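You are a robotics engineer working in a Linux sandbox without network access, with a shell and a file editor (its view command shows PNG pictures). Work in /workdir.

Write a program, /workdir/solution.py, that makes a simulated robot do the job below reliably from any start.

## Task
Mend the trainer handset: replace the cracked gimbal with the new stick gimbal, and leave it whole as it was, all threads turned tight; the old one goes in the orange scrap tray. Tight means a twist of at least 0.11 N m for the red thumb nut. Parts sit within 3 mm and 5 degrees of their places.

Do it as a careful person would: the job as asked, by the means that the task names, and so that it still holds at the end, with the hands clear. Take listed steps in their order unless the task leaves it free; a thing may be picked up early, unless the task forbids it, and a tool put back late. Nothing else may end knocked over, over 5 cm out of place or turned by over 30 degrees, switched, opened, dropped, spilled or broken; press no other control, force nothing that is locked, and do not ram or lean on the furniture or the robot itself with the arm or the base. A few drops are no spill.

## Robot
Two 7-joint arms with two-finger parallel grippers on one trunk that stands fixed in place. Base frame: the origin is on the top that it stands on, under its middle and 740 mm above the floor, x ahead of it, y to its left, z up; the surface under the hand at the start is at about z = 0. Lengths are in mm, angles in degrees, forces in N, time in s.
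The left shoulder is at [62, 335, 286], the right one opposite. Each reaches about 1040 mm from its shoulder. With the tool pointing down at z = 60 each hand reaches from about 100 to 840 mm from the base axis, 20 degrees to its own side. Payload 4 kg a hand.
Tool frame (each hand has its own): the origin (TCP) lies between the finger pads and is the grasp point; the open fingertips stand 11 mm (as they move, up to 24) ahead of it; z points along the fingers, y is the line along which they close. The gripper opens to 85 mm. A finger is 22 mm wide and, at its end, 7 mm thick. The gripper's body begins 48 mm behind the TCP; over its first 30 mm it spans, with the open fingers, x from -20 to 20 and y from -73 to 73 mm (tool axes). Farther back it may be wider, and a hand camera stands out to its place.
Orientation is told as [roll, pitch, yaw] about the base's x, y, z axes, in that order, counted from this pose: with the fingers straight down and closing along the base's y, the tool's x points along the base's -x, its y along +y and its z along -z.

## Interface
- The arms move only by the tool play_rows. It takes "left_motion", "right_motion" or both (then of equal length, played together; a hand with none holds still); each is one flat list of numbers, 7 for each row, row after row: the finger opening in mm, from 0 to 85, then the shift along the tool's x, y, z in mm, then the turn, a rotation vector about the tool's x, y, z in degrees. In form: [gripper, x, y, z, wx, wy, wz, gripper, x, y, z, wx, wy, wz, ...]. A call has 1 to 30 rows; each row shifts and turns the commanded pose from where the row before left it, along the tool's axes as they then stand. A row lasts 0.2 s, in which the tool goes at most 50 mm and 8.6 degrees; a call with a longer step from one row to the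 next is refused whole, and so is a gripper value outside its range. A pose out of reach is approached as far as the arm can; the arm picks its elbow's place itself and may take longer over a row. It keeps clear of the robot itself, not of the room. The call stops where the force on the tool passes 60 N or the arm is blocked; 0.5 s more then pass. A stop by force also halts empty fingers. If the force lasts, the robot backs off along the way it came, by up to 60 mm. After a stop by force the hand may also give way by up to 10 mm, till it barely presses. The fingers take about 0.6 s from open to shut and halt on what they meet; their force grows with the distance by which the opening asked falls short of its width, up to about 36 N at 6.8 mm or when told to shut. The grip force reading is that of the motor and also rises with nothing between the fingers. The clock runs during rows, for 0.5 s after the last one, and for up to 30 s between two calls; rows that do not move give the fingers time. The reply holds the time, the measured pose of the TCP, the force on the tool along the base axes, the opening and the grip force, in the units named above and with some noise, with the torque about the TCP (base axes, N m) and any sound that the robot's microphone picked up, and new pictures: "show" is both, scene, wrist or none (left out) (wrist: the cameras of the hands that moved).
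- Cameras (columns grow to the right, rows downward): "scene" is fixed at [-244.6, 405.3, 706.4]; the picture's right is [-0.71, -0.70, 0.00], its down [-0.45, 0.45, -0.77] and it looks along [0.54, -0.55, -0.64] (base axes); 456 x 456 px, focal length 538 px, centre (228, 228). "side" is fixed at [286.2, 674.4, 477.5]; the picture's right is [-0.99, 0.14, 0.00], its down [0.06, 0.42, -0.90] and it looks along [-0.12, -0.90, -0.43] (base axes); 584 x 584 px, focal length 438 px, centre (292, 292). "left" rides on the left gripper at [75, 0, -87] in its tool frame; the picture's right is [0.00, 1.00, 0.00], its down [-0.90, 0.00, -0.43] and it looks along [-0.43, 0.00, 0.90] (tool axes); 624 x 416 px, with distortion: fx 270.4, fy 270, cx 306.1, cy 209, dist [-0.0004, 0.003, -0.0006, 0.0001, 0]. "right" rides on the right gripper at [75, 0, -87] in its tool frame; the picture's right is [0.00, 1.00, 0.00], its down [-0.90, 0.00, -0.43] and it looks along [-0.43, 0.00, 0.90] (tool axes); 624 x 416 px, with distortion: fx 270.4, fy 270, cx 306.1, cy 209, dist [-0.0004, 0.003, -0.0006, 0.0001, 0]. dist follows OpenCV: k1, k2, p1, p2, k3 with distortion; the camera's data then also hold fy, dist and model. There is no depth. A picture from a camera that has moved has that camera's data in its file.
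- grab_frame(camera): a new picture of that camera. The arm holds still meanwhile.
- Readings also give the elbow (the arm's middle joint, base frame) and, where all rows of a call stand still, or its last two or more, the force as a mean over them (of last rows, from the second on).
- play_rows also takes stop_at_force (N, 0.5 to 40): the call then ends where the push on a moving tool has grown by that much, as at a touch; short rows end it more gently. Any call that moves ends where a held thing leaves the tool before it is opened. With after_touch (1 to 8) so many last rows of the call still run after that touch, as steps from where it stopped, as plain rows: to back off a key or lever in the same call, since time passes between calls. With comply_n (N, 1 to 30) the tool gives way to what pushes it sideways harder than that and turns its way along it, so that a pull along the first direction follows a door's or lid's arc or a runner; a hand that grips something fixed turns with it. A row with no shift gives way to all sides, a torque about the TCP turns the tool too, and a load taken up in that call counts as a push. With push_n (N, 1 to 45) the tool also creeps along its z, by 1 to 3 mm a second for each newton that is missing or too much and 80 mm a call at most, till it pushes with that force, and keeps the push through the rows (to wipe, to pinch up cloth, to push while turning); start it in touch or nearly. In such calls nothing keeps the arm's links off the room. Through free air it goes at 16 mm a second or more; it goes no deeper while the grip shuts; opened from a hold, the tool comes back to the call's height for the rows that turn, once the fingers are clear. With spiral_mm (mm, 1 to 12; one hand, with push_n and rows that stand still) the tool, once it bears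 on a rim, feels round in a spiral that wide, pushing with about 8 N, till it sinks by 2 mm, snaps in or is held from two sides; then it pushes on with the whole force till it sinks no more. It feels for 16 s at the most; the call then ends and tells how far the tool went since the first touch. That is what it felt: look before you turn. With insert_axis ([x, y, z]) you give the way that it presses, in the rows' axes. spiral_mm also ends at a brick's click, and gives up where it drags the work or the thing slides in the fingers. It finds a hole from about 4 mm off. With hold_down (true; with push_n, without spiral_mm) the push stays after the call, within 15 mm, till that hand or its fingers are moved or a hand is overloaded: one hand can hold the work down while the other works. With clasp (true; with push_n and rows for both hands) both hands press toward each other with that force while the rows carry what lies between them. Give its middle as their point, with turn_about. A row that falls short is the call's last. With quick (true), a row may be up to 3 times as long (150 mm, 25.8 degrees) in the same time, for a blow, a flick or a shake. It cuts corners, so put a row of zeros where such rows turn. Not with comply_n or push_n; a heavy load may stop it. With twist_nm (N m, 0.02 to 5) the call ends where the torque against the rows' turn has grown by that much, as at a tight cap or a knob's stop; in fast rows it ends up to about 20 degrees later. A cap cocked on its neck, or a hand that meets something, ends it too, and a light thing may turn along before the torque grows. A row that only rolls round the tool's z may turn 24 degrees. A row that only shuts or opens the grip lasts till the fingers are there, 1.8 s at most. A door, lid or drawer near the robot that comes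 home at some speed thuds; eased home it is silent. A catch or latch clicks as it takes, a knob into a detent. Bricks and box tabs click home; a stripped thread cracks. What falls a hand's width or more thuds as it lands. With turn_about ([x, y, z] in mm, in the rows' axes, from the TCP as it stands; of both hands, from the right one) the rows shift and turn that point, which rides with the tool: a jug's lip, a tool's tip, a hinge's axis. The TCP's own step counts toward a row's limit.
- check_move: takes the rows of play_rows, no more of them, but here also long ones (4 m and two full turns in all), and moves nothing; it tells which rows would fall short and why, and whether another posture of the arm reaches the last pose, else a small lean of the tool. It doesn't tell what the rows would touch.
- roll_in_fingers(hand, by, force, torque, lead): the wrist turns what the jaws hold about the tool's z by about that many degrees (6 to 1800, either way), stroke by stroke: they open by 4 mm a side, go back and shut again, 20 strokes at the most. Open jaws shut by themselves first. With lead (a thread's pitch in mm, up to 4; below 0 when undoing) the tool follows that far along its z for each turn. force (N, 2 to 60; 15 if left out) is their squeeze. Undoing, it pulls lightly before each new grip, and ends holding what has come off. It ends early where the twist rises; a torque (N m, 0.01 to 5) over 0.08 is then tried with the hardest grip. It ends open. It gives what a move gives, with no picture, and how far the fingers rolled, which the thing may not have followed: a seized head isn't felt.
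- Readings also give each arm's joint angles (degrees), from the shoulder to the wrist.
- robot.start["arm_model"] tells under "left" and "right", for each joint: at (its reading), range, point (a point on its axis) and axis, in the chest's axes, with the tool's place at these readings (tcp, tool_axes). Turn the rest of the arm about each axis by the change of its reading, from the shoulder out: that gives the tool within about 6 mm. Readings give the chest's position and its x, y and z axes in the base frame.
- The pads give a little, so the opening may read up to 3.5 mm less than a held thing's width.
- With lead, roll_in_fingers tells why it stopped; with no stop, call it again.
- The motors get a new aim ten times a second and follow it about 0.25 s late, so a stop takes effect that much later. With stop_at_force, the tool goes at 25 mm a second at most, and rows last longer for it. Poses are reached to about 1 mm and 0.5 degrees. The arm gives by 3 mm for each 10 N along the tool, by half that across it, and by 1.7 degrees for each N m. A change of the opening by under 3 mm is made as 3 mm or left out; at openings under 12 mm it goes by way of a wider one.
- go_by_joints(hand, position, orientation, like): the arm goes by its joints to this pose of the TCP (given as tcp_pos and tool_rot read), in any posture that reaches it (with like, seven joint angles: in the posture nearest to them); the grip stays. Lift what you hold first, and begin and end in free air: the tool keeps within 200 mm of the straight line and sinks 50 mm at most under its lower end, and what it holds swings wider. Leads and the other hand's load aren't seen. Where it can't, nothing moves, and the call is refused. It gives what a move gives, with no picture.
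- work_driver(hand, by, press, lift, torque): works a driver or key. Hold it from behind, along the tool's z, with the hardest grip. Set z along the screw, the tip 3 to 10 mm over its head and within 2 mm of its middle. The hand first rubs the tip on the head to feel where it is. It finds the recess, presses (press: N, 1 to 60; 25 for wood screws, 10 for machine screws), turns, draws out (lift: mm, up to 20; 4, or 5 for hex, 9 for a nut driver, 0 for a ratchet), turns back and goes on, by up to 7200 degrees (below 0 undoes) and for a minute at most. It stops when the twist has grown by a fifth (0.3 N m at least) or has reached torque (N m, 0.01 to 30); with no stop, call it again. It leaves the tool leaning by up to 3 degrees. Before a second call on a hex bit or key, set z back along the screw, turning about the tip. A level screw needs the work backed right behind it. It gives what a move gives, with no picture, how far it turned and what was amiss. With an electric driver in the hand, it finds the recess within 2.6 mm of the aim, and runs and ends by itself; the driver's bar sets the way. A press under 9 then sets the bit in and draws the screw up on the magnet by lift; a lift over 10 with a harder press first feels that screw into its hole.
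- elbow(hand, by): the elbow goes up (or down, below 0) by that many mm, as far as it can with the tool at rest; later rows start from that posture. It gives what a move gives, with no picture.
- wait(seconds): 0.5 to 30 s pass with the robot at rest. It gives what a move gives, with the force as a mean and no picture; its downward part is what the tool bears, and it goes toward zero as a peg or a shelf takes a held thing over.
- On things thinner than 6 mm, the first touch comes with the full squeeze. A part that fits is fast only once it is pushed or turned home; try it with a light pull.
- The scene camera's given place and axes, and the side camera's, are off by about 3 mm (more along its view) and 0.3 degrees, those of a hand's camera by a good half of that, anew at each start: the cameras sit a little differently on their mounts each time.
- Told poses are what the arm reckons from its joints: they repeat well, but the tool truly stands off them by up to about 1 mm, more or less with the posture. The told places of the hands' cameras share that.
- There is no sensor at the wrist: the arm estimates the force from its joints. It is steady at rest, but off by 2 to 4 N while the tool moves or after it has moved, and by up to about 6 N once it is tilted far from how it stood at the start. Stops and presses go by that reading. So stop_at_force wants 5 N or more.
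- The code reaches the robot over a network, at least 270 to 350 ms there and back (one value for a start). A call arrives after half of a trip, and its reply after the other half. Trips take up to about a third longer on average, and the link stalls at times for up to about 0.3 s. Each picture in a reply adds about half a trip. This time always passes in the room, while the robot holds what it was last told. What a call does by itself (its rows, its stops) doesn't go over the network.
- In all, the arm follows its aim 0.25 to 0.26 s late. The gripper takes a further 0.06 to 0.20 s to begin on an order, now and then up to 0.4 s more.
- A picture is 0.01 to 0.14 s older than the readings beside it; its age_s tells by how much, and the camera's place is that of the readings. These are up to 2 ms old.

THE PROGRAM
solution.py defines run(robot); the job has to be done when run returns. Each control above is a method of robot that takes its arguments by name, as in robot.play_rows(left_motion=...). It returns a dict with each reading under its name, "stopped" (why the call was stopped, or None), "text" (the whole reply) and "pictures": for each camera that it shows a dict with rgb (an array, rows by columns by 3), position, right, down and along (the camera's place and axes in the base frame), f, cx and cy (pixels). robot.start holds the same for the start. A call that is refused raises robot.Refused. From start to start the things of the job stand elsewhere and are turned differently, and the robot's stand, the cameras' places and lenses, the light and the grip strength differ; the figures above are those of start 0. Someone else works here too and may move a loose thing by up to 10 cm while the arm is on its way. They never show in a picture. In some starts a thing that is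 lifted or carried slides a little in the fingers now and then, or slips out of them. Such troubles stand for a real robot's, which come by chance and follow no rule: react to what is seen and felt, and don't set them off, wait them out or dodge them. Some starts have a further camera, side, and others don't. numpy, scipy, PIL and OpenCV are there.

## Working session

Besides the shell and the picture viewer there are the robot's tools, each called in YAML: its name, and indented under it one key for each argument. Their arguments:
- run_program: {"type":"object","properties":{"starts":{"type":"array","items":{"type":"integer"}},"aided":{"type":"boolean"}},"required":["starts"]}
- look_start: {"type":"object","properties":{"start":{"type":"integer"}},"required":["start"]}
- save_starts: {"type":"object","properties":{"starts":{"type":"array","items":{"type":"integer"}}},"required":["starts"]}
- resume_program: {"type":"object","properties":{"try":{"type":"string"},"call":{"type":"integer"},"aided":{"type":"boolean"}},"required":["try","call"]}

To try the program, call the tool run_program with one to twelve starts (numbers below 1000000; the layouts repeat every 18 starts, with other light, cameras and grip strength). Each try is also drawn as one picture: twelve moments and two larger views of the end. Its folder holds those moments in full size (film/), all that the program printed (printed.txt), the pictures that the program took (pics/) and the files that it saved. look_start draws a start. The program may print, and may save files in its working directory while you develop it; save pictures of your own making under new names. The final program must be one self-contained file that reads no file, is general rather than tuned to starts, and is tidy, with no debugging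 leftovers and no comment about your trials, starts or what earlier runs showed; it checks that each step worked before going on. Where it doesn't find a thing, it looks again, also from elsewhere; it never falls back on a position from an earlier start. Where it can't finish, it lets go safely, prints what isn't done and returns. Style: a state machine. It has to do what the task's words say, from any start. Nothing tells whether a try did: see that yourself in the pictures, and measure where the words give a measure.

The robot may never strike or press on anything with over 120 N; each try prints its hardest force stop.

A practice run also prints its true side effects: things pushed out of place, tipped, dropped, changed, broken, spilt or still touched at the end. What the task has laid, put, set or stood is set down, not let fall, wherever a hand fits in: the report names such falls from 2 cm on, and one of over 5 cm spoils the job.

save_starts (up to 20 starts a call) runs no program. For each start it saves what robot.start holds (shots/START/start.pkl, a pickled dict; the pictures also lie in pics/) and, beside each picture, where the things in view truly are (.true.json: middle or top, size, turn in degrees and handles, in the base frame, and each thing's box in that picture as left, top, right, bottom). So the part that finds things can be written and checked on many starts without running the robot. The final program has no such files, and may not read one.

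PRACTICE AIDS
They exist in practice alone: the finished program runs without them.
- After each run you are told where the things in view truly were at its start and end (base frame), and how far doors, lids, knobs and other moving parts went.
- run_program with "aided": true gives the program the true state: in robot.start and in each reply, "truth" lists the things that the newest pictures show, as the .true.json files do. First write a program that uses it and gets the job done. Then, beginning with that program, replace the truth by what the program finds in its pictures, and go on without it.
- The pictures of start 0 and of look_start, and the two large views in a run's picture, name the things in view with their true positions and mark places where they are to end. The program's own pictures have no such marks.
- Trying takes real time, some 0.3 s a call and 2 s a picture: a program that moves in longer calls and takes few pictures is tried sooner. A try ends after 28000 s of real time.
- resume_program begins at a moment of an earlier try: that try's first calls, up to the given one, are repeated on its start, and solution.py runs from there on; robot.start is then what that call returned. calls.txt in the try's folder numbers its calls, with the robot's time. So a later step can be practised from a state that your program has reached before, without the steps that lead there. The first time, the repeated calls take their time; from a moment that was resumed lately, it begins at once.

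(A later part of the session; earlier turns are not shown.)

View /workdir/dev/m0.png

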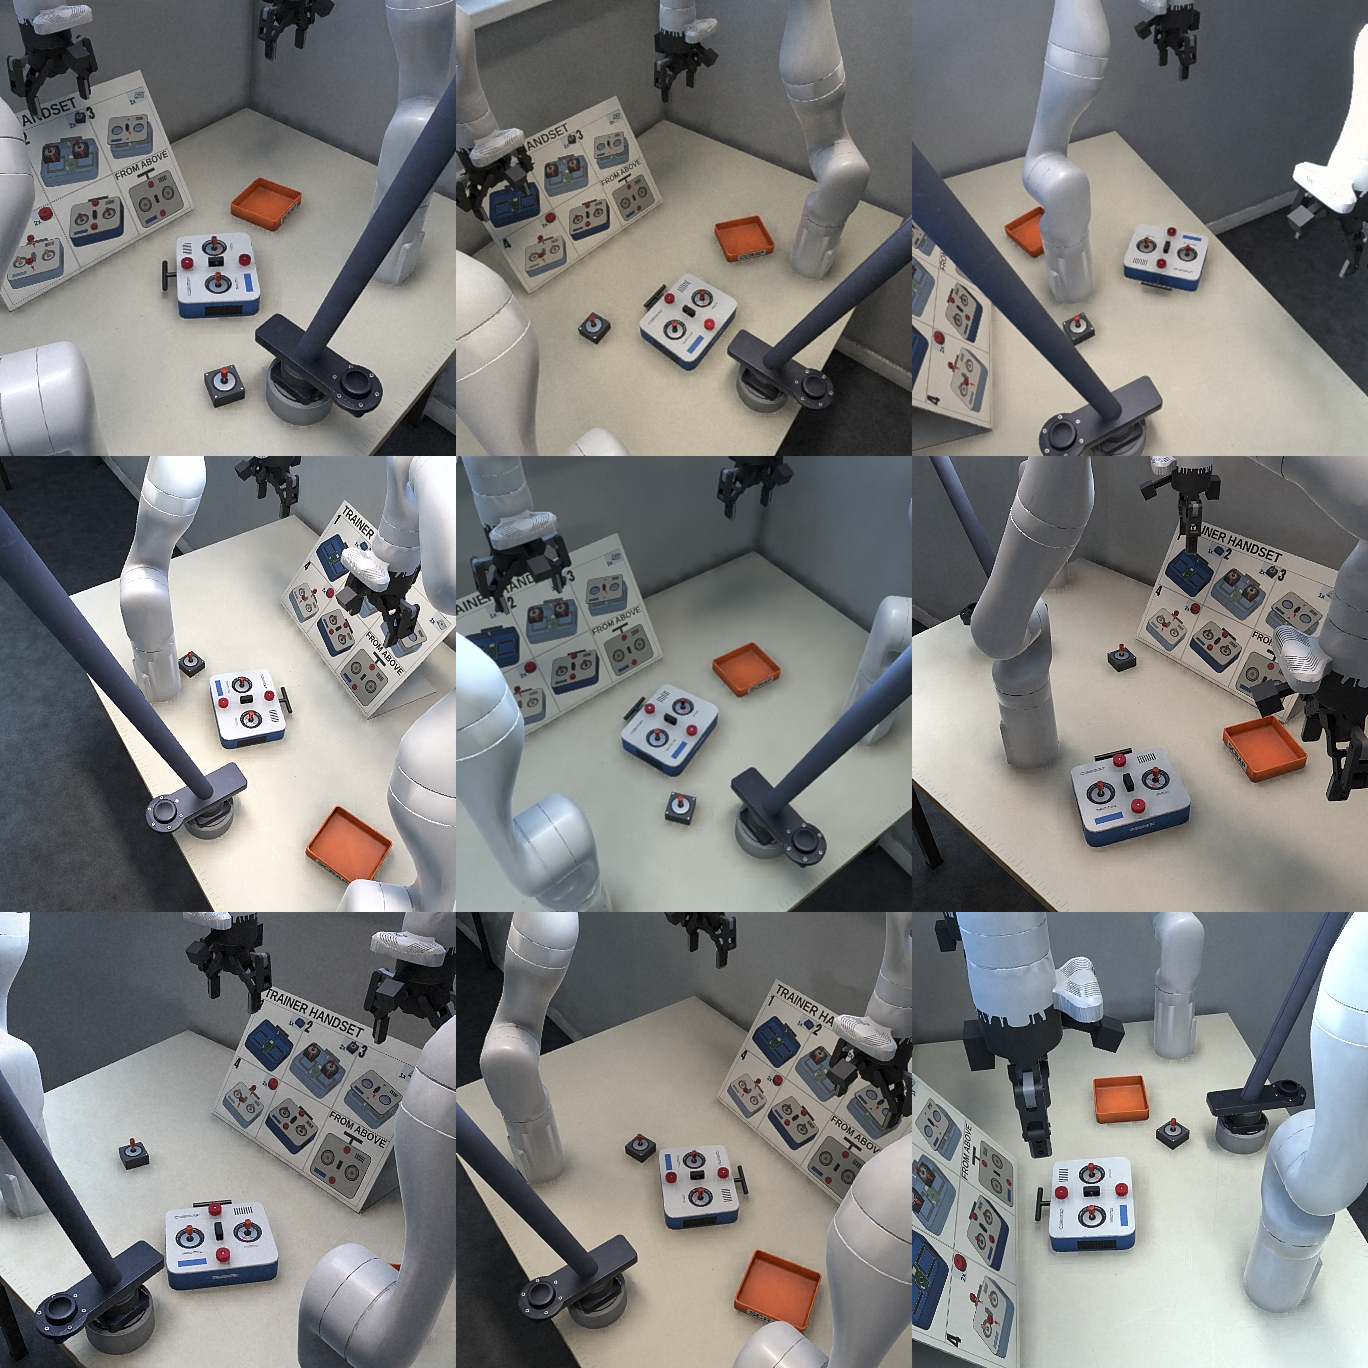

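View /workdir/dev/m1.png

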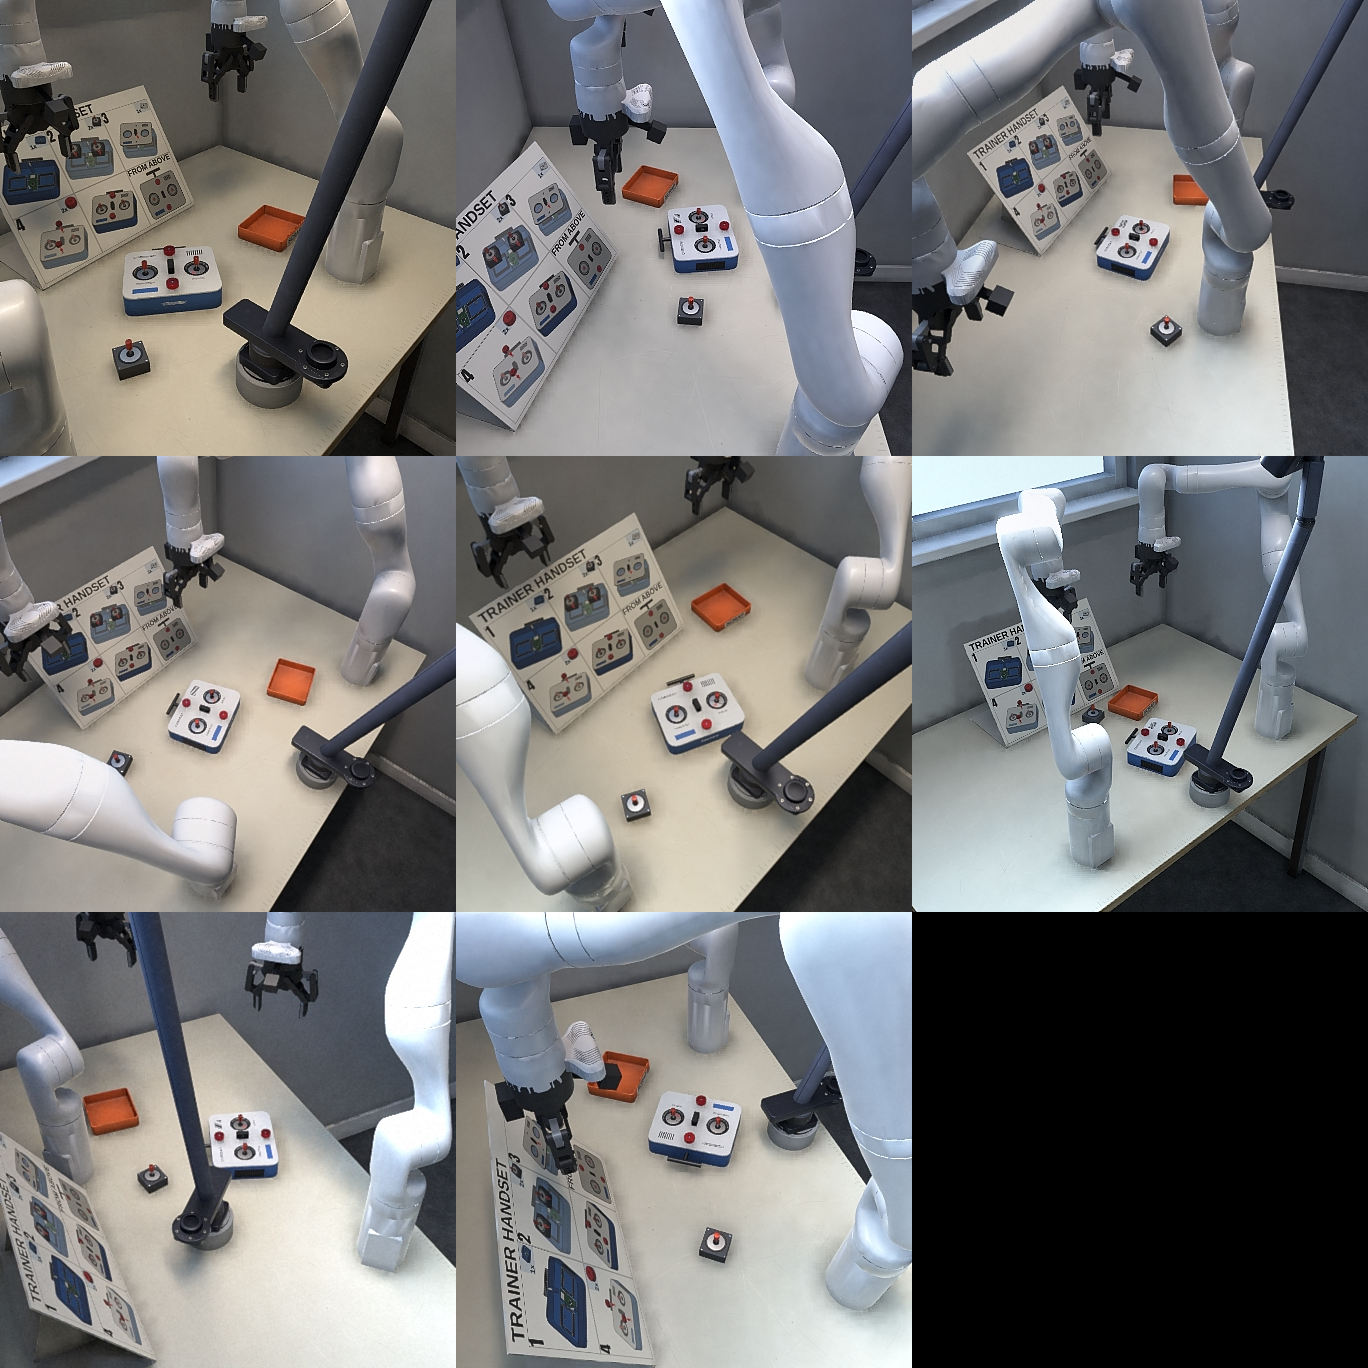

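```bash
cd /workdir; cat > dev/lib0.py <<'E'
import numpy as np, pickle, json
from scipy.spatial.transform import Rotation as Rot
R0 = np.diag([-1.0, 1.0, -1.0])
def rpy2R(rpy): return Rot.from_euler('xyz', rpy, degrees=True).as_matrix() @ R0
def R2rpy(R): return Rot.from_matrix(R @ R0).as_euler('xyz', degrees=True)
def down(yaw): return rpy2R([0,0,yaw])
class Bot:
    def __init__(s, robot):
        s.r = robot; s.last = dict(robot.start); s.grip={h: min(85,max(0,s.last[h+'_grip_width'])) for h in ('left','right')}; s.n=0
    def upd(s, rep):
        s.last.update({k:v for k,v in rep.items() if k!='pictures'}); return rep
    def pose(s, h): return np.array(s.last[h+'_tcp_pos'],float), rpy2R(s.last[h+'_tool_rot'])
    def rows(s, h, p, R, step=40, astep=8, grip=None):
        p0,Rc = s.pose(h); g = s.grip[h] if grip is None else grip
        rv = Rot.from_matrix(Rc.T@R).as_rotvec()
        n = int(max(1,np.ceil(np.linalg.norm(p-p0)/step), np.ceil(np.degrees(np.linalg.norm(rv))/astep)))
        out=[]; dR=Rot.from_rotvec(rv/n).as_matrix()
        for i in range(n):
            out.append([g,*(Rc.T@((p-p0)/n)),*np.degrees(rv/n)]); Rc=Rc@dR
        return out
    def play(s,h,rows,**kw):
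        rep=None
        for i in range(0,len(rows),30):
            rep=s.upd(s.r.play_rows(**{h+'_motion':[float(x) for r in rows[i:i+30] for x in r]},**kw))
            s.grip[h]=rows[min(i+29,len(rows)-1)][0]
            if rep['stopped']: print('STOP',rep['stopped']); break
        return rep
    def move(s,h,p,R=None,step=40,astep=8,grip=None,**kw):
        if R is None: R=s.pose(h)[1]
        rep=s.play(h,s.rows(h,np.array(p,float),R,step,astep,grip),**kw)
        print('move',h,np.round(p,1),np.round(R2rpy(R),1),'->',rep[h+'_tcp_pos'],rep[h+'_tool_rot'],'F',rep[h+'_force'],'w',rep[h+'_grip_width'],'j',rep[h+'_joint angles'],'t',rep['t'])
        return rep
    def setgrip(s,h,g,n=3):
        rep=s.play(h,[[g,0,0,0,0,0,0]]*n); print('grip',g,'->',rep[h+'_grip_width'],rep[h+'_finger_force'],rep[h+'_force'],rep[h+'_tcp_pos']); return rep
    def snap(s,cam,tag=''):
        rep=s.r.grab_frame(camera=cam); s.upd(rep); s.n+=1
        pic=rep['pictures'][cam]
        pickle.dump({'pic':pic,'truth':rep.get('truth'),'state':{k:v for k,v in s.last.items() if k not in('pictures','truth')}},open(f'snap_{s.n:03d}_{cam}_{tag}.pkl','wb'))
        return pic
    def truth(s,name):
        return [t for t in s.r.start['truth'] if t['name']==name and 'centre' in t]
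def look_pose(target, dist, yaw, pitch=0.0):
    """TCP pose whose camera looks at target from dist; tool tilted about its y by pitch."""
    R = down(yaw) @ Rot.from_euler('y', pitch, degrees=True).as_matrix()
    al = R@np.array([-0.43,0,0.90]); al/=np.linalg.norm(al)
    c = np.array(target)-dist*al
    return c - R@np.array([75,0,-87.]), R
E
cat > dev/e1.py <<'E'
def run(robot):
    b=Bot(robot)
    print(json.dumps(robot.start['truth'])[:3000])
    h='left'
    c=np.array([257,-80,45.])
    b.move(h,[400,-20,330],down(0))
    p,R=look_pose(c,250,0,0); b.move(h,p,R); rep=b.snap(h,'a'); 
    print(b.last['text'])
    p,R=look_pose(c,200,0,25.5); b.move(h,p,R); b.snap(h,'b')
    p,R=look_pose([292,-110,40],150,0,10); b.move(h,p,R); b.snap(h,'c')
    p,R=look_pose([221,-49,40],150,0,10); b.move(h,p,R); b.snap(h,'d')
    p,R=look_pose(c,190,50,0); b.move(h,p,R); b.snap(h,'e')
    p,R=look_pose(c,190,-40,0); b.move(h,p,R); b.snap(h,'f')
    p,R=look_pose(c,300,0,0); b.move(h,p,R)
    p,R=look_pose([520,10,130],300,0,-25); b.move(h,p,R); b.snap(h,'leaf')
    p,R=look_pose([520,110,130],220,0,-25); b.move(h,p,R); b.snap(h,'leaf')
    p,R=look_pose([520,-90,130],220,0,-25); b.move(h,p,R); b.snap(h,'leaf')
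E
cat dev/lib0.py dev/e1.py > solution.py
python3 - <<'E'
import sys; sys.path.insert(0,'/workdir/dev')
from lib0 import *
for a in [([257,-80,45],250,0,0),([257,-80,45],200,0,25.5),([292,-110,40],150,0,10),([257,-80,45],190,50,0),([520,10,130],300,0,-25),([520,110,130],220,0,-25)]:
    p,R=look_pose(*a); print(p.round(),R2rpy(R).round(),(R@[-0.43,0,.9]).round(2))
E
```

```text
[224. -80. 184.] [0. 0. 0.] [ 0.43  0.   -0.9 ]
[287. -80. 134.] [ 0. 25.  0.] [ 0.  0. -1.]
[ 311. -110.   86.] [ 0. 10.  0.] [ 0.27  0.   -0.96]
[253. -85. 129.] [ 0.  0. 50.] [ 0.28  0.33 -0.9 ]
[393.  10. 274.] [  0. -25.   0.] [ 0.77  0.   -0.63]
[455. 110. 223.] [  0. -25.   0.] [ 0.77  0.   -0.63]
```

```bash
cd /workdir; sed -i 's/,150,0,10)/,165,0,10)/g' dev/e1.py; cat dev/lib0.py dev/e1.py > solution.py
```

```text
(no output)
```

run_program:
  starts: [0]
  aided: true

```text
start 0: the program ran to its end; ended at 27 s after 20 calls; force stops 0; side effects: none; picture: runs/002_start0/film.png
truly, at the start (base frame, mm): blue handset body middle [265.0, -69.0, 27.0], turned -40.0 degrees; stick gimbal middle [221.0, -49.0, 40.0], turned -40.0 degrees; stick gimbal middle [85.0, 73.0, 26.0], turned 155.0 degrees; handset faceplate middle [257.0, -80.0, 48.0], turned -40.0 degrees; red thumb nut middle [224.0, -118.0, 48.0], turned -40.0 degrees; red thumb nut middle [290.0, -41.0, 48.0], turned -40.0 degrees; cracked gimbal middle [292.0, -110.0, 40.0], turned -40.0 degrees; orange scrap tray top [335.0, -306.0, 4.0], turned 101.0 degrees; leaflet middle [543.0, 10.0, 133.0], turned -91.0 degrees; orange scrap tray middle [335.0, -306.0, 15.0], turned -79.0 degrees
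truly, at the end (base frame, mm): blue handset body middle [265.0, -69.0, 27.0], turned -40.0 degrees; stick gimbal middle [221.0, -49.0, 40.0], turned -40.0 degrees; stick gimbal middle [85.0, 73.0, 26.0], turned 155.0 degrees; handset faceplate middle [257.0, -80.0, 48.0], turned -40.0 degrees; red thumb nut middle [224.0, -118.0, 48.0], turned -40.0 degrees; red thumb nut middle [290.0, -41.0, 48.0], turned -40.0 degrees; cracked gimbal middle [292.0, -110.0, 40.0], turned -40.0 degrees; orange scrap tray top [335.0, -306.0, 4.0], turned 101.0 degrees; leaflet middle [543.0, 10.0, 133.0], turned -91.0 degrees; orange scrap tray middle [335.0, -306.0, 15.0], turned -79.0 degrees
 {"name": "red thumb nut", "centre": [290.0, -41.0, 48.0], "size": [22.0, 22.0, 14.0], "yaw": -40.0, "tilt": 0, "foot_top_z": [41.0, 55.0]}, {"name": "cracked gimbal", "centre": [292.0, -110.0, 40.0], "size": [48.0, 48.0, 52.0], "yaw": -40.0, "tilt": 0, "foot_top_z": [14.0, 66.0]}, {"name": "orange scrap tray", "top": [335.0, -306.0, 4.0], "size": [110.0, 100.0], "yaw": 101.0}, {"name": "leaflet", "centre": [543.0, 10.0, 133.0], "size": [420.0, 193.0, 265.0], "yaw": -91.0, "tilt": 0, "foot_top_z": [0.0, 265.0]}, {"name": "orange scrap tray", "centre": [335.0, -306.0, 15.0], "size": [120.0, 110.0, 30.0], "yaw": -79.0, "tilt": 0, "foot_top_z": [0.0, 30.0]}]
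move left [400 -20 330] [0. 0. 0.] -> [399.3, -19.3, 330.5] [0.0, -0.2, -0.1] F [2.1, -1.0, 2.0] w 85.1 j [34.1, 25.7, -19.5, 70.5, 8.5, 85.0, 127.5] t 1.6
move left [224.2 -80.  183.6] [0. 0. 0.] -> [223.6, -81.6, 183.2] [-0.1, 0.3, 0.0] F [0.5, -2.0, 1.3] w 85.1 j [53.2, 27.3, -21.2, 97.4, 11.0, 57.4, 101.7] t 3.9
taken
move left [287.1 -80.  134.2] [ 0.  25.5  0. ] -> [287.8, -78.9, 134.8] [0.0, 25.5, 0.1] F [-1.0, -1.7, 0.9] w 85.1 j [33.4, 46.4, -27.3, 81.1, -1.5, 70.8, 125.0] t 6.1
move left [ 306.6 -110.   100.3] [ 0. 10.  0.] -> [306.3, -110.8, 100.2] [0.1, 10.0, -0.3] F [0.3, -1.3, 0.1] w 85.1 j [44.0, 44.6, -20.3, 84.3, 6.6, 58.4, 117.1] t 8.0
move left [235.6 -49.  100.3] [ 0. 10.  0.] -> [235.0, -48.9, 100.6] [-0.1, 9.8, 0.2] F [0.7, -1.5, 2.2] w 85.1 j [43.6, 35.5, -22.5, 104.0, 5.6, 47.1, 113.1] t 10.0
move left [252.6 -85.3 129.4] [ 0.  0. 50.] -> [253.3, -85.4, 128.8] [0.4, 0.2, 50.1] F [0.2, -1.9, 1.6] w 85.1 j [62.6, 31.9, -3.1, 98.9, 1.7, 49.5, 63.7] t 12.7
move left [251.7 -75.6 129.4] [  0.   0. -40.] -> [251.6, -75.3, 130.1] [0.0, -0.4, -40.4] F [1.4, -0.7, 2.2] w 85.1 j [46.0, 33.6, -27.8, 100.7, 19.9, 50.2, 137.7] t 16.4
move left [202.7 -80.  228.7] [0. 0. 0.] -> [202.4, -80.3, 228.7] [0.0, 0.0, 0.2] F [0.4, -0.8, 2.3] w 85.1 j [56.4, 22.9, -20.2, 94.5, 8.6, 64.2, 100.9] t 19.1
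move left [393.1  10.  273.5] [  0. -25.   0.] -> [393.6, 10.3, 274.6] [0.4, -25.0, -0.1] F [0.5, -2.9, 1.1] w 85.1 j [47.8, 14.2, -12.2, 102.5, 30.5, 54.6, 104.7] t 21.3
move left [454.9 110.  222.7] [  0. -25.   0.] -> [454.1, 109.5, 221.7] [-0.1, -24.9, 0.2] F [1.0, -2.3, 2.5] w 85.1 j [35.2, 13.3, -5.3, 114.6, 29.6, 36.2, 118.0] t 23.6
move left [454.9 -90.  222.7] [  0. -25.   0.] -> [455.0, -91.0, 222.1] [-0.1, -25.1, 0.0] F [0.3, -1.1, 0.9] w 85.1 j [53.3, 31.4, -7.0, 86.0, 31.6, 53.5, 104.0] t 26.0
```

```bash
cd /workdir; ls runs runs/002_start0 runs/002_start0/*/; cat runs/002_start0/calls.txt; python3 - <<'E'
from PIL import Image
import glob
fs=sorted(glob.glob('/workdir/runs/002_start0/pics/*_left.png')); print(fs)
E
```

```text
runs:
002_start0

runs/002_start0:
calls.txt
film
film.png
pics
printed.txt
snap_001_left_a.pkl
snap_002_left_b.pkl
snap_003_left_c.pkl
snap_004_left_d.pkl
snap_005_left_e.pkl
snap_006_left_f.pkl
snap_007_left_leaf.pkl
snap_008_left_leaf.pkl
snap_009_left_leaf.pkl
solution.py

runs/002_start0/film/:
00_0s.png
01_0s.png
02_6s.png
03_6s.png
04_13s.png
05_13s.png
06_19s.png
07_19s.png
08_26s.png
09_26s.png
10_27s.png
11_27s.png

runs/002_start0/pics/:
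000_left.json
000_left.png
000_right.json
000_right.png
000_scene.json
000_scene.png
000_side.json
000_side.png
003_left.json
003_left.png
006_left.json
006_left.png
008_left.json
008_left.png
010_left.json
010_left.png
013_left.json
013_left.png
015_left.json
015_left.png
019_left.json
019_left.png
021_left.json
021_left.png
024_left.json
024_left.png
1 1.6 s play_rows
2 3.9 s play_rows
3 4.2 s grab_frame
4 6.1 s play_rows
5 6.4 s grab_frame
6 8.0 s play_rows
7 8.4 s grab_frame
8 10.0 s play_rows
9 10.3 s grab_frame
10 12.7 s play_rows
11 13.0 s grab_frame
12 16.4 s play_rows
13 16.8 s grab_frame
14 19.1 s play_rows
15 21.3 s play_rows
16 21.8 s grab_frame
17 23.6 s play_rows
18 23.9 s grab_frame
19 26.0 s play_rows
20 26.3 s grab_frame
['/workdir/runs/002_start0/pics/000_left.png', '/workdir/runs/002_start0/pics/003_left.png', '/workdir/runs/002_start0/pics/006_left.png', '/workdir/runs/002_start0/pics/008_left.png', '/workdir/runs/002_start0/pics/010_left.png', '/workdir/runs/002_start0/pics/013_left.png', '/workdir/runs/002_start0/pics/015_left.png', '/workdir/runs/002_start0/pics/019_left.png', '/workdir/runs/002_start0/pics/021_left.png', '/workdir/runs/002_start0/pics/024_left.png']
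```

```bash
cd /workdir; cat > dev/mont.py <<'E'
import sys
from PIL import Image, ImageDraw
# usage: mont.py out cols scale files...
out,cols,sc=sys.argv[1],int(sys.argv[2]),float(sys.argv[3]); fs=sys.argv[4:]
ims=[Image.open(f).convert('RGB') for f in fs]
w=int(max(i.width for i in ims)*sc);h=int(max(i.height for i in ims)*sc)
M=Image.new('RGB',(w*cols,h*((len(ims)+cols-1)//cols)))
for k,(i,f) in enumerate(zip(ims,fs)):
    j=i.resize((int(i.width*sc),int(i.height*sc)),Image.BICUBIC); ImageDraw.Draw(j).text((3,3),f[-34:],fill=(255,255,0))
    M.paste(j,((k%cols)*w,(k//cols)*h))
M.save(out)
E
P=runs/002_start0/pics; python3 dev/mont.py dev/a.png 2 1.4 $P/003_left.png $P/006_left.png $P/008_left.png $P/010_left.png $P/013_left.png $P/015_left.png;  python3 dev/mont.py dev/b.png 1 2 $P/021_left.png $P/024_left.png
```

```text
(no output)
```

View /workdir/dev/a.png

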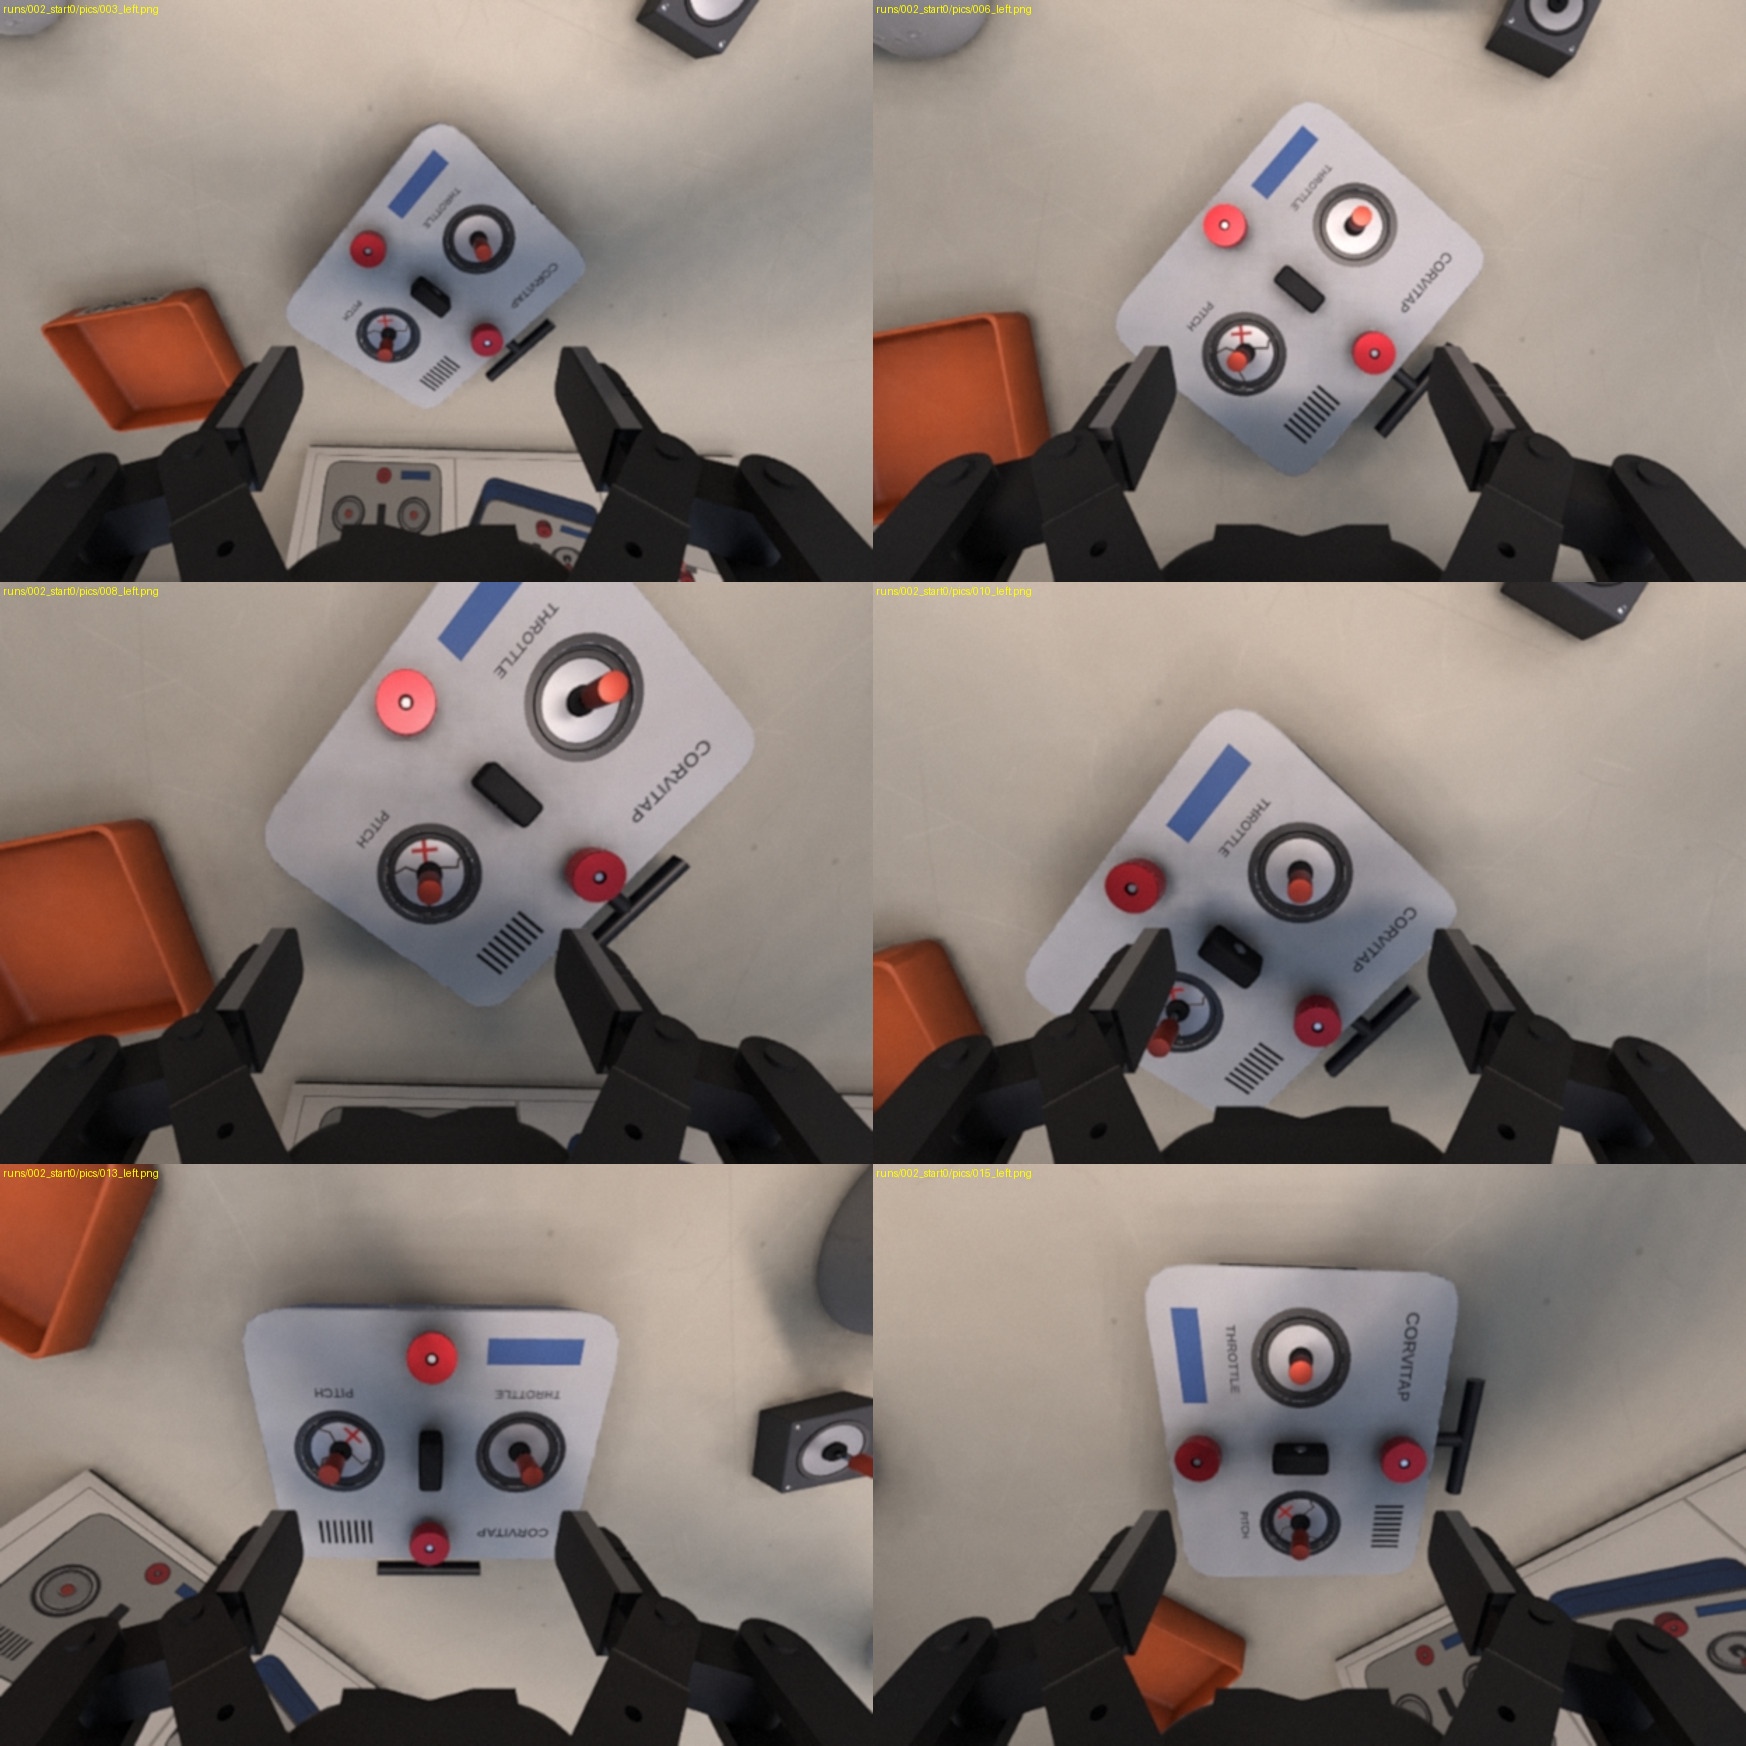

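View /workdir/dev/b.png

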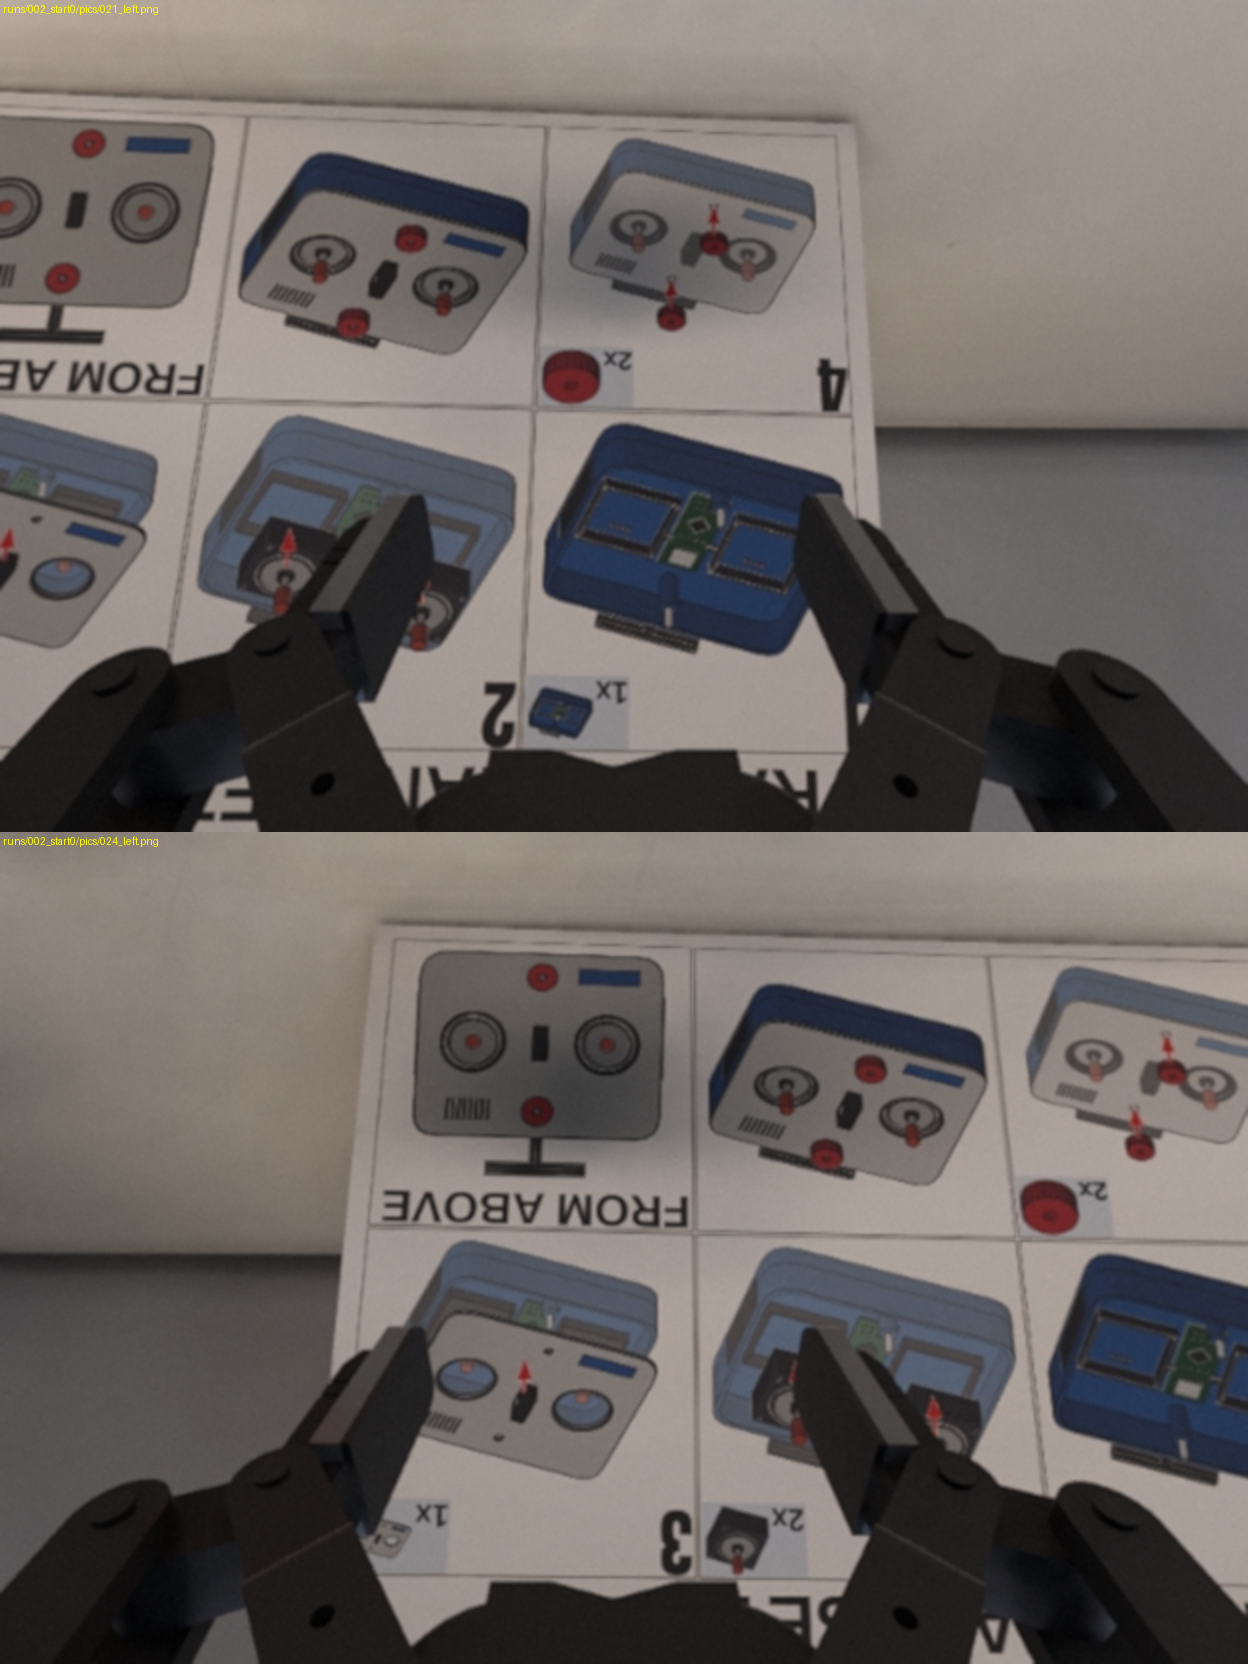

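```bash
cd /workdir; cat > dev/e2.py <<'E'
def short(rep):
    return ' | '.join(l for l in rep['text'].split('\n') if not l.startswith(('right_','chest','left_elbow')))
def run(robot):
    b=Bot(robot)
    h='left'
    b.move(h,[350,100,330],down(0))
    b.move(h,[300,150,60],down(0))
    for g in (85,60,48,35,22,12,0):
        b.setgrip(h,g,4)
        b.move(h,[300,150,32])
        b.snap(h,f'g{g}')
        rep=b.play(h,[[g,0,0,1,0,0,0]]*26,stop_at_force=5); print(g,short(rep))
        rep=b.upd(robot.wait(seconds=0.5)); print(short(rep))
        b.move(h,[300,150,45])
    b.move(h,[300,150,130],grip=40)
    b.move(h,[224,-118,110],down(0))
    b.move(h,[224,-118,85],down(0)); b.snap(h,'pre')
    b.move(h,[224,-118,67.5],down(0),step=6); b.snap(h,'at')
    rep=b.upd(robot.roll_in_fingers(hand=h,by=-720,lead=-1.0,force=25)); print(short(rep)); print({k:v for k,v in rep.items() if k not in ('text','truth','pictures') and not k.startswith(('left','right'))})
    b.snap(h,'r1'); print([t for t in b.last['truth'] if 'nut' in t['name']])
E
cat dev/lib0.py dev/e2.py > solution.py
```

```text
(no output)
```

run_program:
  starts: [0]
  aided: true

```text
start 0: the program ran to its end; ended at 142 s after 52 calls; force stops 0; side effects: none; picture: runs/003_start0/film.png
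truly, at the start (base frame, mm): blue handset body middle [265.0, -69.0, 27.0], turned -40.0 degrees; stick gimbal middle [221.0, -49.0, 40.0], turned -40.0 degrees; stick gimbal middle [85.0, 73.0, 26.0], turned 155.0 degrees; handset faceplate middle [257.0, -80.0, 48.0], turned -40.0 degrees; red thumb nut middle [224.0, -118.0, 48.0], turned -40.0 degrees; red thumb nut middle [290.0, -41.0, 48.0], turned -40.0 degrees; cracked gimbal middle [292.0, -110.0, 40.0], turned -40.0 degrees; orange scrap tray top [335.0, -306.0, 4.0], turned 101.0 degrees; leaflet middle [543.0, 10.0, 133.0], turned -91.0 degrees; orange scrap tray middle [335.0, -306.0, 15.0], turned -79.0 degrees
truly, at the end (base frame, mm): blue handset body middle [266.0, -69.0, 27.0], turned -40.0 degrees; stick gimbal middle [221.0, -49.0, 40.0], turned -40.0 degrees; stick gimbal middle [85.0, 73.0, 26.0], turned 155.0 degrees; handset faceplate middle [257.0, -80.0, 48.0], turned -40.0 degrees; red thumb nut middle [224.0, -119.0, 50.0], turned -39.0 degrees; red thumb nut middle [290.0, -40.0, 48.0], turned -40.0 degrees; cracked gimbal middle [293.0, -110.0, 40.0], turned -40.0 degrees; orange scrap tray top [335.0, -306.0, 4.0], turned 101.0 degrees; orange scrap tray middle [335.0, -306.0, 15.0], turned -79.0 degrees; leaflet middle [543.0, 10.0, 133.0], turned -91.0 degrees
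nged by as much as was asked; the commanded pose now lies on the row's line, as far along as the tool got
0 t: 68.7 | left_tcp_pos: [300.4, 150.0, 24.2] | left_tool_rot: [0.1, 0.1, 0.0] | left_force: [-0.3, -2.0, 1.4] | left_torque: [0.26, -0.11, 0.17] | left_grip_width: 0.0 | left_finger_force: 26.4 | left_joint angles: [28.3, 33.6, -10.9, 133.4, 24.1, 14.9, 119.2] | left joints allow a turn about the tool's z of: [110.0, -360.0] | stopped in row 11 (left hand): the force on the tool changed by as much as was asked; the commanded pose now lies on the row's line, as far along as the tool got
t: 70.0 | left_tcp_pos: [300.4, 150.0, 24.2] | left_tool_rot: [0.1, 0.1, 0.0] | left_force: [-0.1, -2.0, 1.1] | left_mean force: [-0.23, -2.03, 1.13] | left_torque: [0.26, -0.11, 0.19] | left_grip_width: 0.0 | left_finger_force: 26.0 | left_joint angles: [28.3, 33.6, -11.0, 133.4, 24.1, 14.9, 119.2]
move left [300 150  45] [ 0.1  0.1 -0. ] -> [299.7, 149.8, 44.8] [0.1, 0.0, 0.0] F [0.1, -2.4, -0.2] w 0.0 j [25.6, 30.2, -14.5, 132.8, 22.5, 19.3, 120.4] t 71.0
move left [300 150 130] [0.1 0.  0. ] -> [300.2, 149.9, 130.4] [0.1, 0.1, 0.0] F [0.7, -0.8, 0.3] w 40.0 j [15.0, 17.7, -26.4, 127.0, 12.7, 37.9, 129.5] t 72.7
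move left [ 224 -118  110] [0. 0. 0.] -> [224.1, -117.9, 110.7] [0.0, 0.2, 0.0] F [0.5, -2.0, 1.0] w 40.0 j [55.5, 37.6, -22.2, 95.9, 17.3, 50.1, 95.4] t 75.6
move left [ 224 -118   85] [0. 0. 0.] -> [224.0, -118.1, 85.2] [0.1, 0.2, 0.0] F [1.2, 0.2, 1.0] w 40.0 j [56.0, 40.0, -21.3, 97.1, 18.6, 46.6, 94.3] t 76.7
move left [ 224.  -118.    67.5] [0. 0. 0.] -> [223.7, -117.5, 67.3] [-0.2, -0.2, 0.0] F [0.5, 0.0, 0.3] w 40.0 j [56.7, 41.4, -20.4, 98.5, 19.8, 43.4, 93.1] t 78.7
t: 141.6 | left_tcp_pos: [222.8, -119.0, 68.9] | left_tool_rot: [-0.5, 0.2, 179.7] | left_force: [0.9, -1.5, 1.6] | left_mean force: [0.83, -1.43, 1.61] | left_torque: [0.32, -0.03, 0.04] | left_grip_width: 32.8 | left_finger_force: 0.1 | left_joint angles: [78.9, 39.8, 13.5, 98.4, -11.9, 43.6, -59.4] | fingers rolled: -720.0 | strokes: 5
{'stopped': None, 't': 141.6, 'chest position': [0.0, 0.1, 285.9], 'chest axes': [[1.0, 0.0, 0.0], [0.0, 1.0, 0.0], [0.0, 0.0, 1.0]], 'fingers rolled': -720.0, 'strokes': 5}
[{'name': 'red thumb nut', 'centre': [224.0, -119.0, 50.0], 'size': [22.0, 22.0, 14.0], 'yaw': -39.0, 'tilt': 0, 'foot_top_z': [43.0, 57.0]}, {'name': 'red thumb nut', 'centre': [290.0, -40.0, 48.0], 'size': [22.0, 22.0, 14.0], 'yaw': -40.0, 'tilt': 0, 'foot_top_z': [41.0, 55.0]}]
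```

```bash
cd /workdir; grep -E "^(grip|[0-9]+ t:|t:)" runs/003_start0/printed.txt | cut -c1-200; ls runs/003_start0/pics | grep png | tr '\n' ' '; cat runs/003_start0/calls.txt | tail -8
```

```text
grip 85 -> 85.1 0.1 [-0.1, -3.4, 1.5] [299.0, 149.0, 60.7]
85 t: 13.2 | left_tcp_pos: [299.9, 150.7, 11.1] | left_tool_rot: [0.1, 0.2, -0.1] | left_force: [-0.1, -1.8, 2.5] | left_torque: [0.34, -0.1, 0.05] | left_grip_width: 85.1 | left_finger_force: 0.3 | l
t: 14.5 | left_tcp_pos: [300.1, 150.6, 11.1] | left_tool_rot: [0.1, 0.2, -0.1] | left_force: [0.0, -2.1, 2.2] | left_mean force: [-0.03, -2.02, 2.22] | left_torque: [0.36, -0.08, 0.05] | left_grip_wid
grip 60 -> 60.5 0.0 [0.6, -2.2, 0.7] [300.1, 150.0, 44.9]
60 t: 23.4 | left_tcp_pos: [299.9, 150.3, 19.0] | left_tool_rot: [0.1, 0.2, -0.1] | left_force: [-0.5, -1.3, 2.5] | left_torque: [0.25, -0.2, 0.16] | left_grip_width: 60.5 | left_finger_force: 0.1 | l
t: 24.7 | left_tcp_pos: [300.1, 150.2, 19.0] | left_tool_rot: [0.1, 0.2, -0.1] | left_force: [-0.4, -1.6, 2.3] | left_mean force: [-0.42, -1.49, 2.29] | left_torque: [0.29, -0.19, 0.14] | left_grip_wi
grip 48 -> 48.4 0.1 [0.4, -1.8, 1.1] [300.0, 150.3, 44.5]
48 t: 32.7 | left_tcp_pos: [300.0, 149.6, 21.5] | left_tool_rot: [0.1, 0.2, 0.0] | left_force: [0.1, -2.0, 1.7] | left_torque: [0.43, 0.01, 0.13] | left_grip_width: 48.4 | left_finger_force: 0.1 | lef
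t: 34.1 | left_tcp_pos: [300.1, 149.5, 21.5] | left_tool_rot: [0.1, 0.2, 0.0] | left_force: [0.1, -2.1, 1.6] | left_mean force: [0.03, -2.03, 1.57] | left_torque: [0.47, 0.0, 0.11] | left_grip_width: 
grip 35 -> 35.2 0.0 [-1.7, -2.0, 0.7] [299.1, 149.8, 45.4]
35 t: 41.7 | left_tcp_pos: [300.9, 149.9, 23.2] | left_tool_rot: [0.1, 0.2, 0.0] | left_force: [0.0, -2.0, 1.9] | left_torque: [0.27, -0.17, 0.23] | left_grip_width: 35.2 | left_finger_force: 0.0 | le
t: 43.1 | left_tcp_pos: [301.0, 149.9, 23.2] | left_tool_rot: [0.1, 0.2, 0.0] | left_force: [0.0, -2.0, 1.6] | left_mean force: [-0.09, -1.95, 1.72] | left_torque: [0.29, -0.16, 0.22] | left_grip_widt
grip 22 -> 22.4 0.1 [0.0, -1.9, 0.5] [299.6, 150.7, 44.7]
22 t: 50.6 | left_tcp_pos: [299.9, 149.3, 24.4] | left_tool_rot: [0.1, 0.2, 0.0] | left_force: [-0.4, -2.0, 2.4] | left_torque: [0.41, -0.18, 0.15] | left_grip_width: 22.4 | left_finger_force: 0.1 | l
t: 52.0 | left_tcp_pos: [299.9, 149.3, 24.4] | left_tool_rot: [0.1, 0.2, 0.0] | left_force: [-0.4, -2.0, 2.2] | left_mean force: [-0.42, -1.99, 2.23] | left_torque: [0.41, -0.18, 0.16] | left_grip_wid
grip 12 -> 12.3 0.0 [0.4, -1.1, 1.2] [299.6, 150.6, 45.1]
12 t: 59.6 | left_tcp_pos: [300.2, 149.2, 24.6] | left_tool_rot: [0.1, 0.1, 0.0] | left_force: [-0.4, -2.3, 1.3] | left_torque: [0.44, -0.17, 0.18] | left_grip_width: 12.3 | left_finger_force: 0.1 | l
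t: 61.0 | left_tcp_pos: [300.2, 149.3, 24.6] | left_tool_rot: [0.1, 0.2, 0.0] | left_force: [-0.3, -2.4, 1.0] | left_mean force: [-0.37, -2.38, 1.1] | left_torque: [0.46, -0.18, 0.18] | left_grip_widt
grip 0 -> 0.0 25.9 [-0.5, -2.5, 1.1] [299.8, 150.6, 44.8]
0 t: 68.7 | left_tcp_pos: [300.4, 150.0, 24.2] | left_tool_rot: [0.1, 0.1, 0.0] | left_force: [-0.3, -2.0, 1.4] | left_torque: [0.26, -0.11, 0.17] | left_grip_width: 0.0 | left_finger_force: 26.4 | le
t: 70.0 | left_tcp_pos: [300.4, 150.0, 24.2] | left_tool_rot: [0.1, 0.1, 0.0] | left_force: [-0.1, -2.0, 1.1] | left_mean force: [-0.23, -2.03, 1.13] | left_torque: [0.26, -0.11, 0.19] | left_grip_wid
t: 141.6 | left_tcp_pos: [222.8, -119.0, 68.9] | left_tool_rot: [-0.5, 0.2, 179.7] | left_force: [0.9, -1.5, 1.6] | left_mean force: [0.83, -1.43, 1.61] | left_torque: [0.32, -0.03, 0.04] | left_grip_
000_left.png 000_right.png 000_scene.png 000_side.png 006_left.png 014_left.png 021_left.png 029_left.png 036_left.png 044_left.png 051_left.png 060_left.png 062_left.png 065_left.png 45 72.7 s play_rows
46 75.6 s play_rows
47 76.7 s play_rows
48 77.0 s grab_frame
49 78.7 s play_rows
50 79.0 s grab_frame
51 141.6 s roll_in_fingers
52 142.0 s grab_frame
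```

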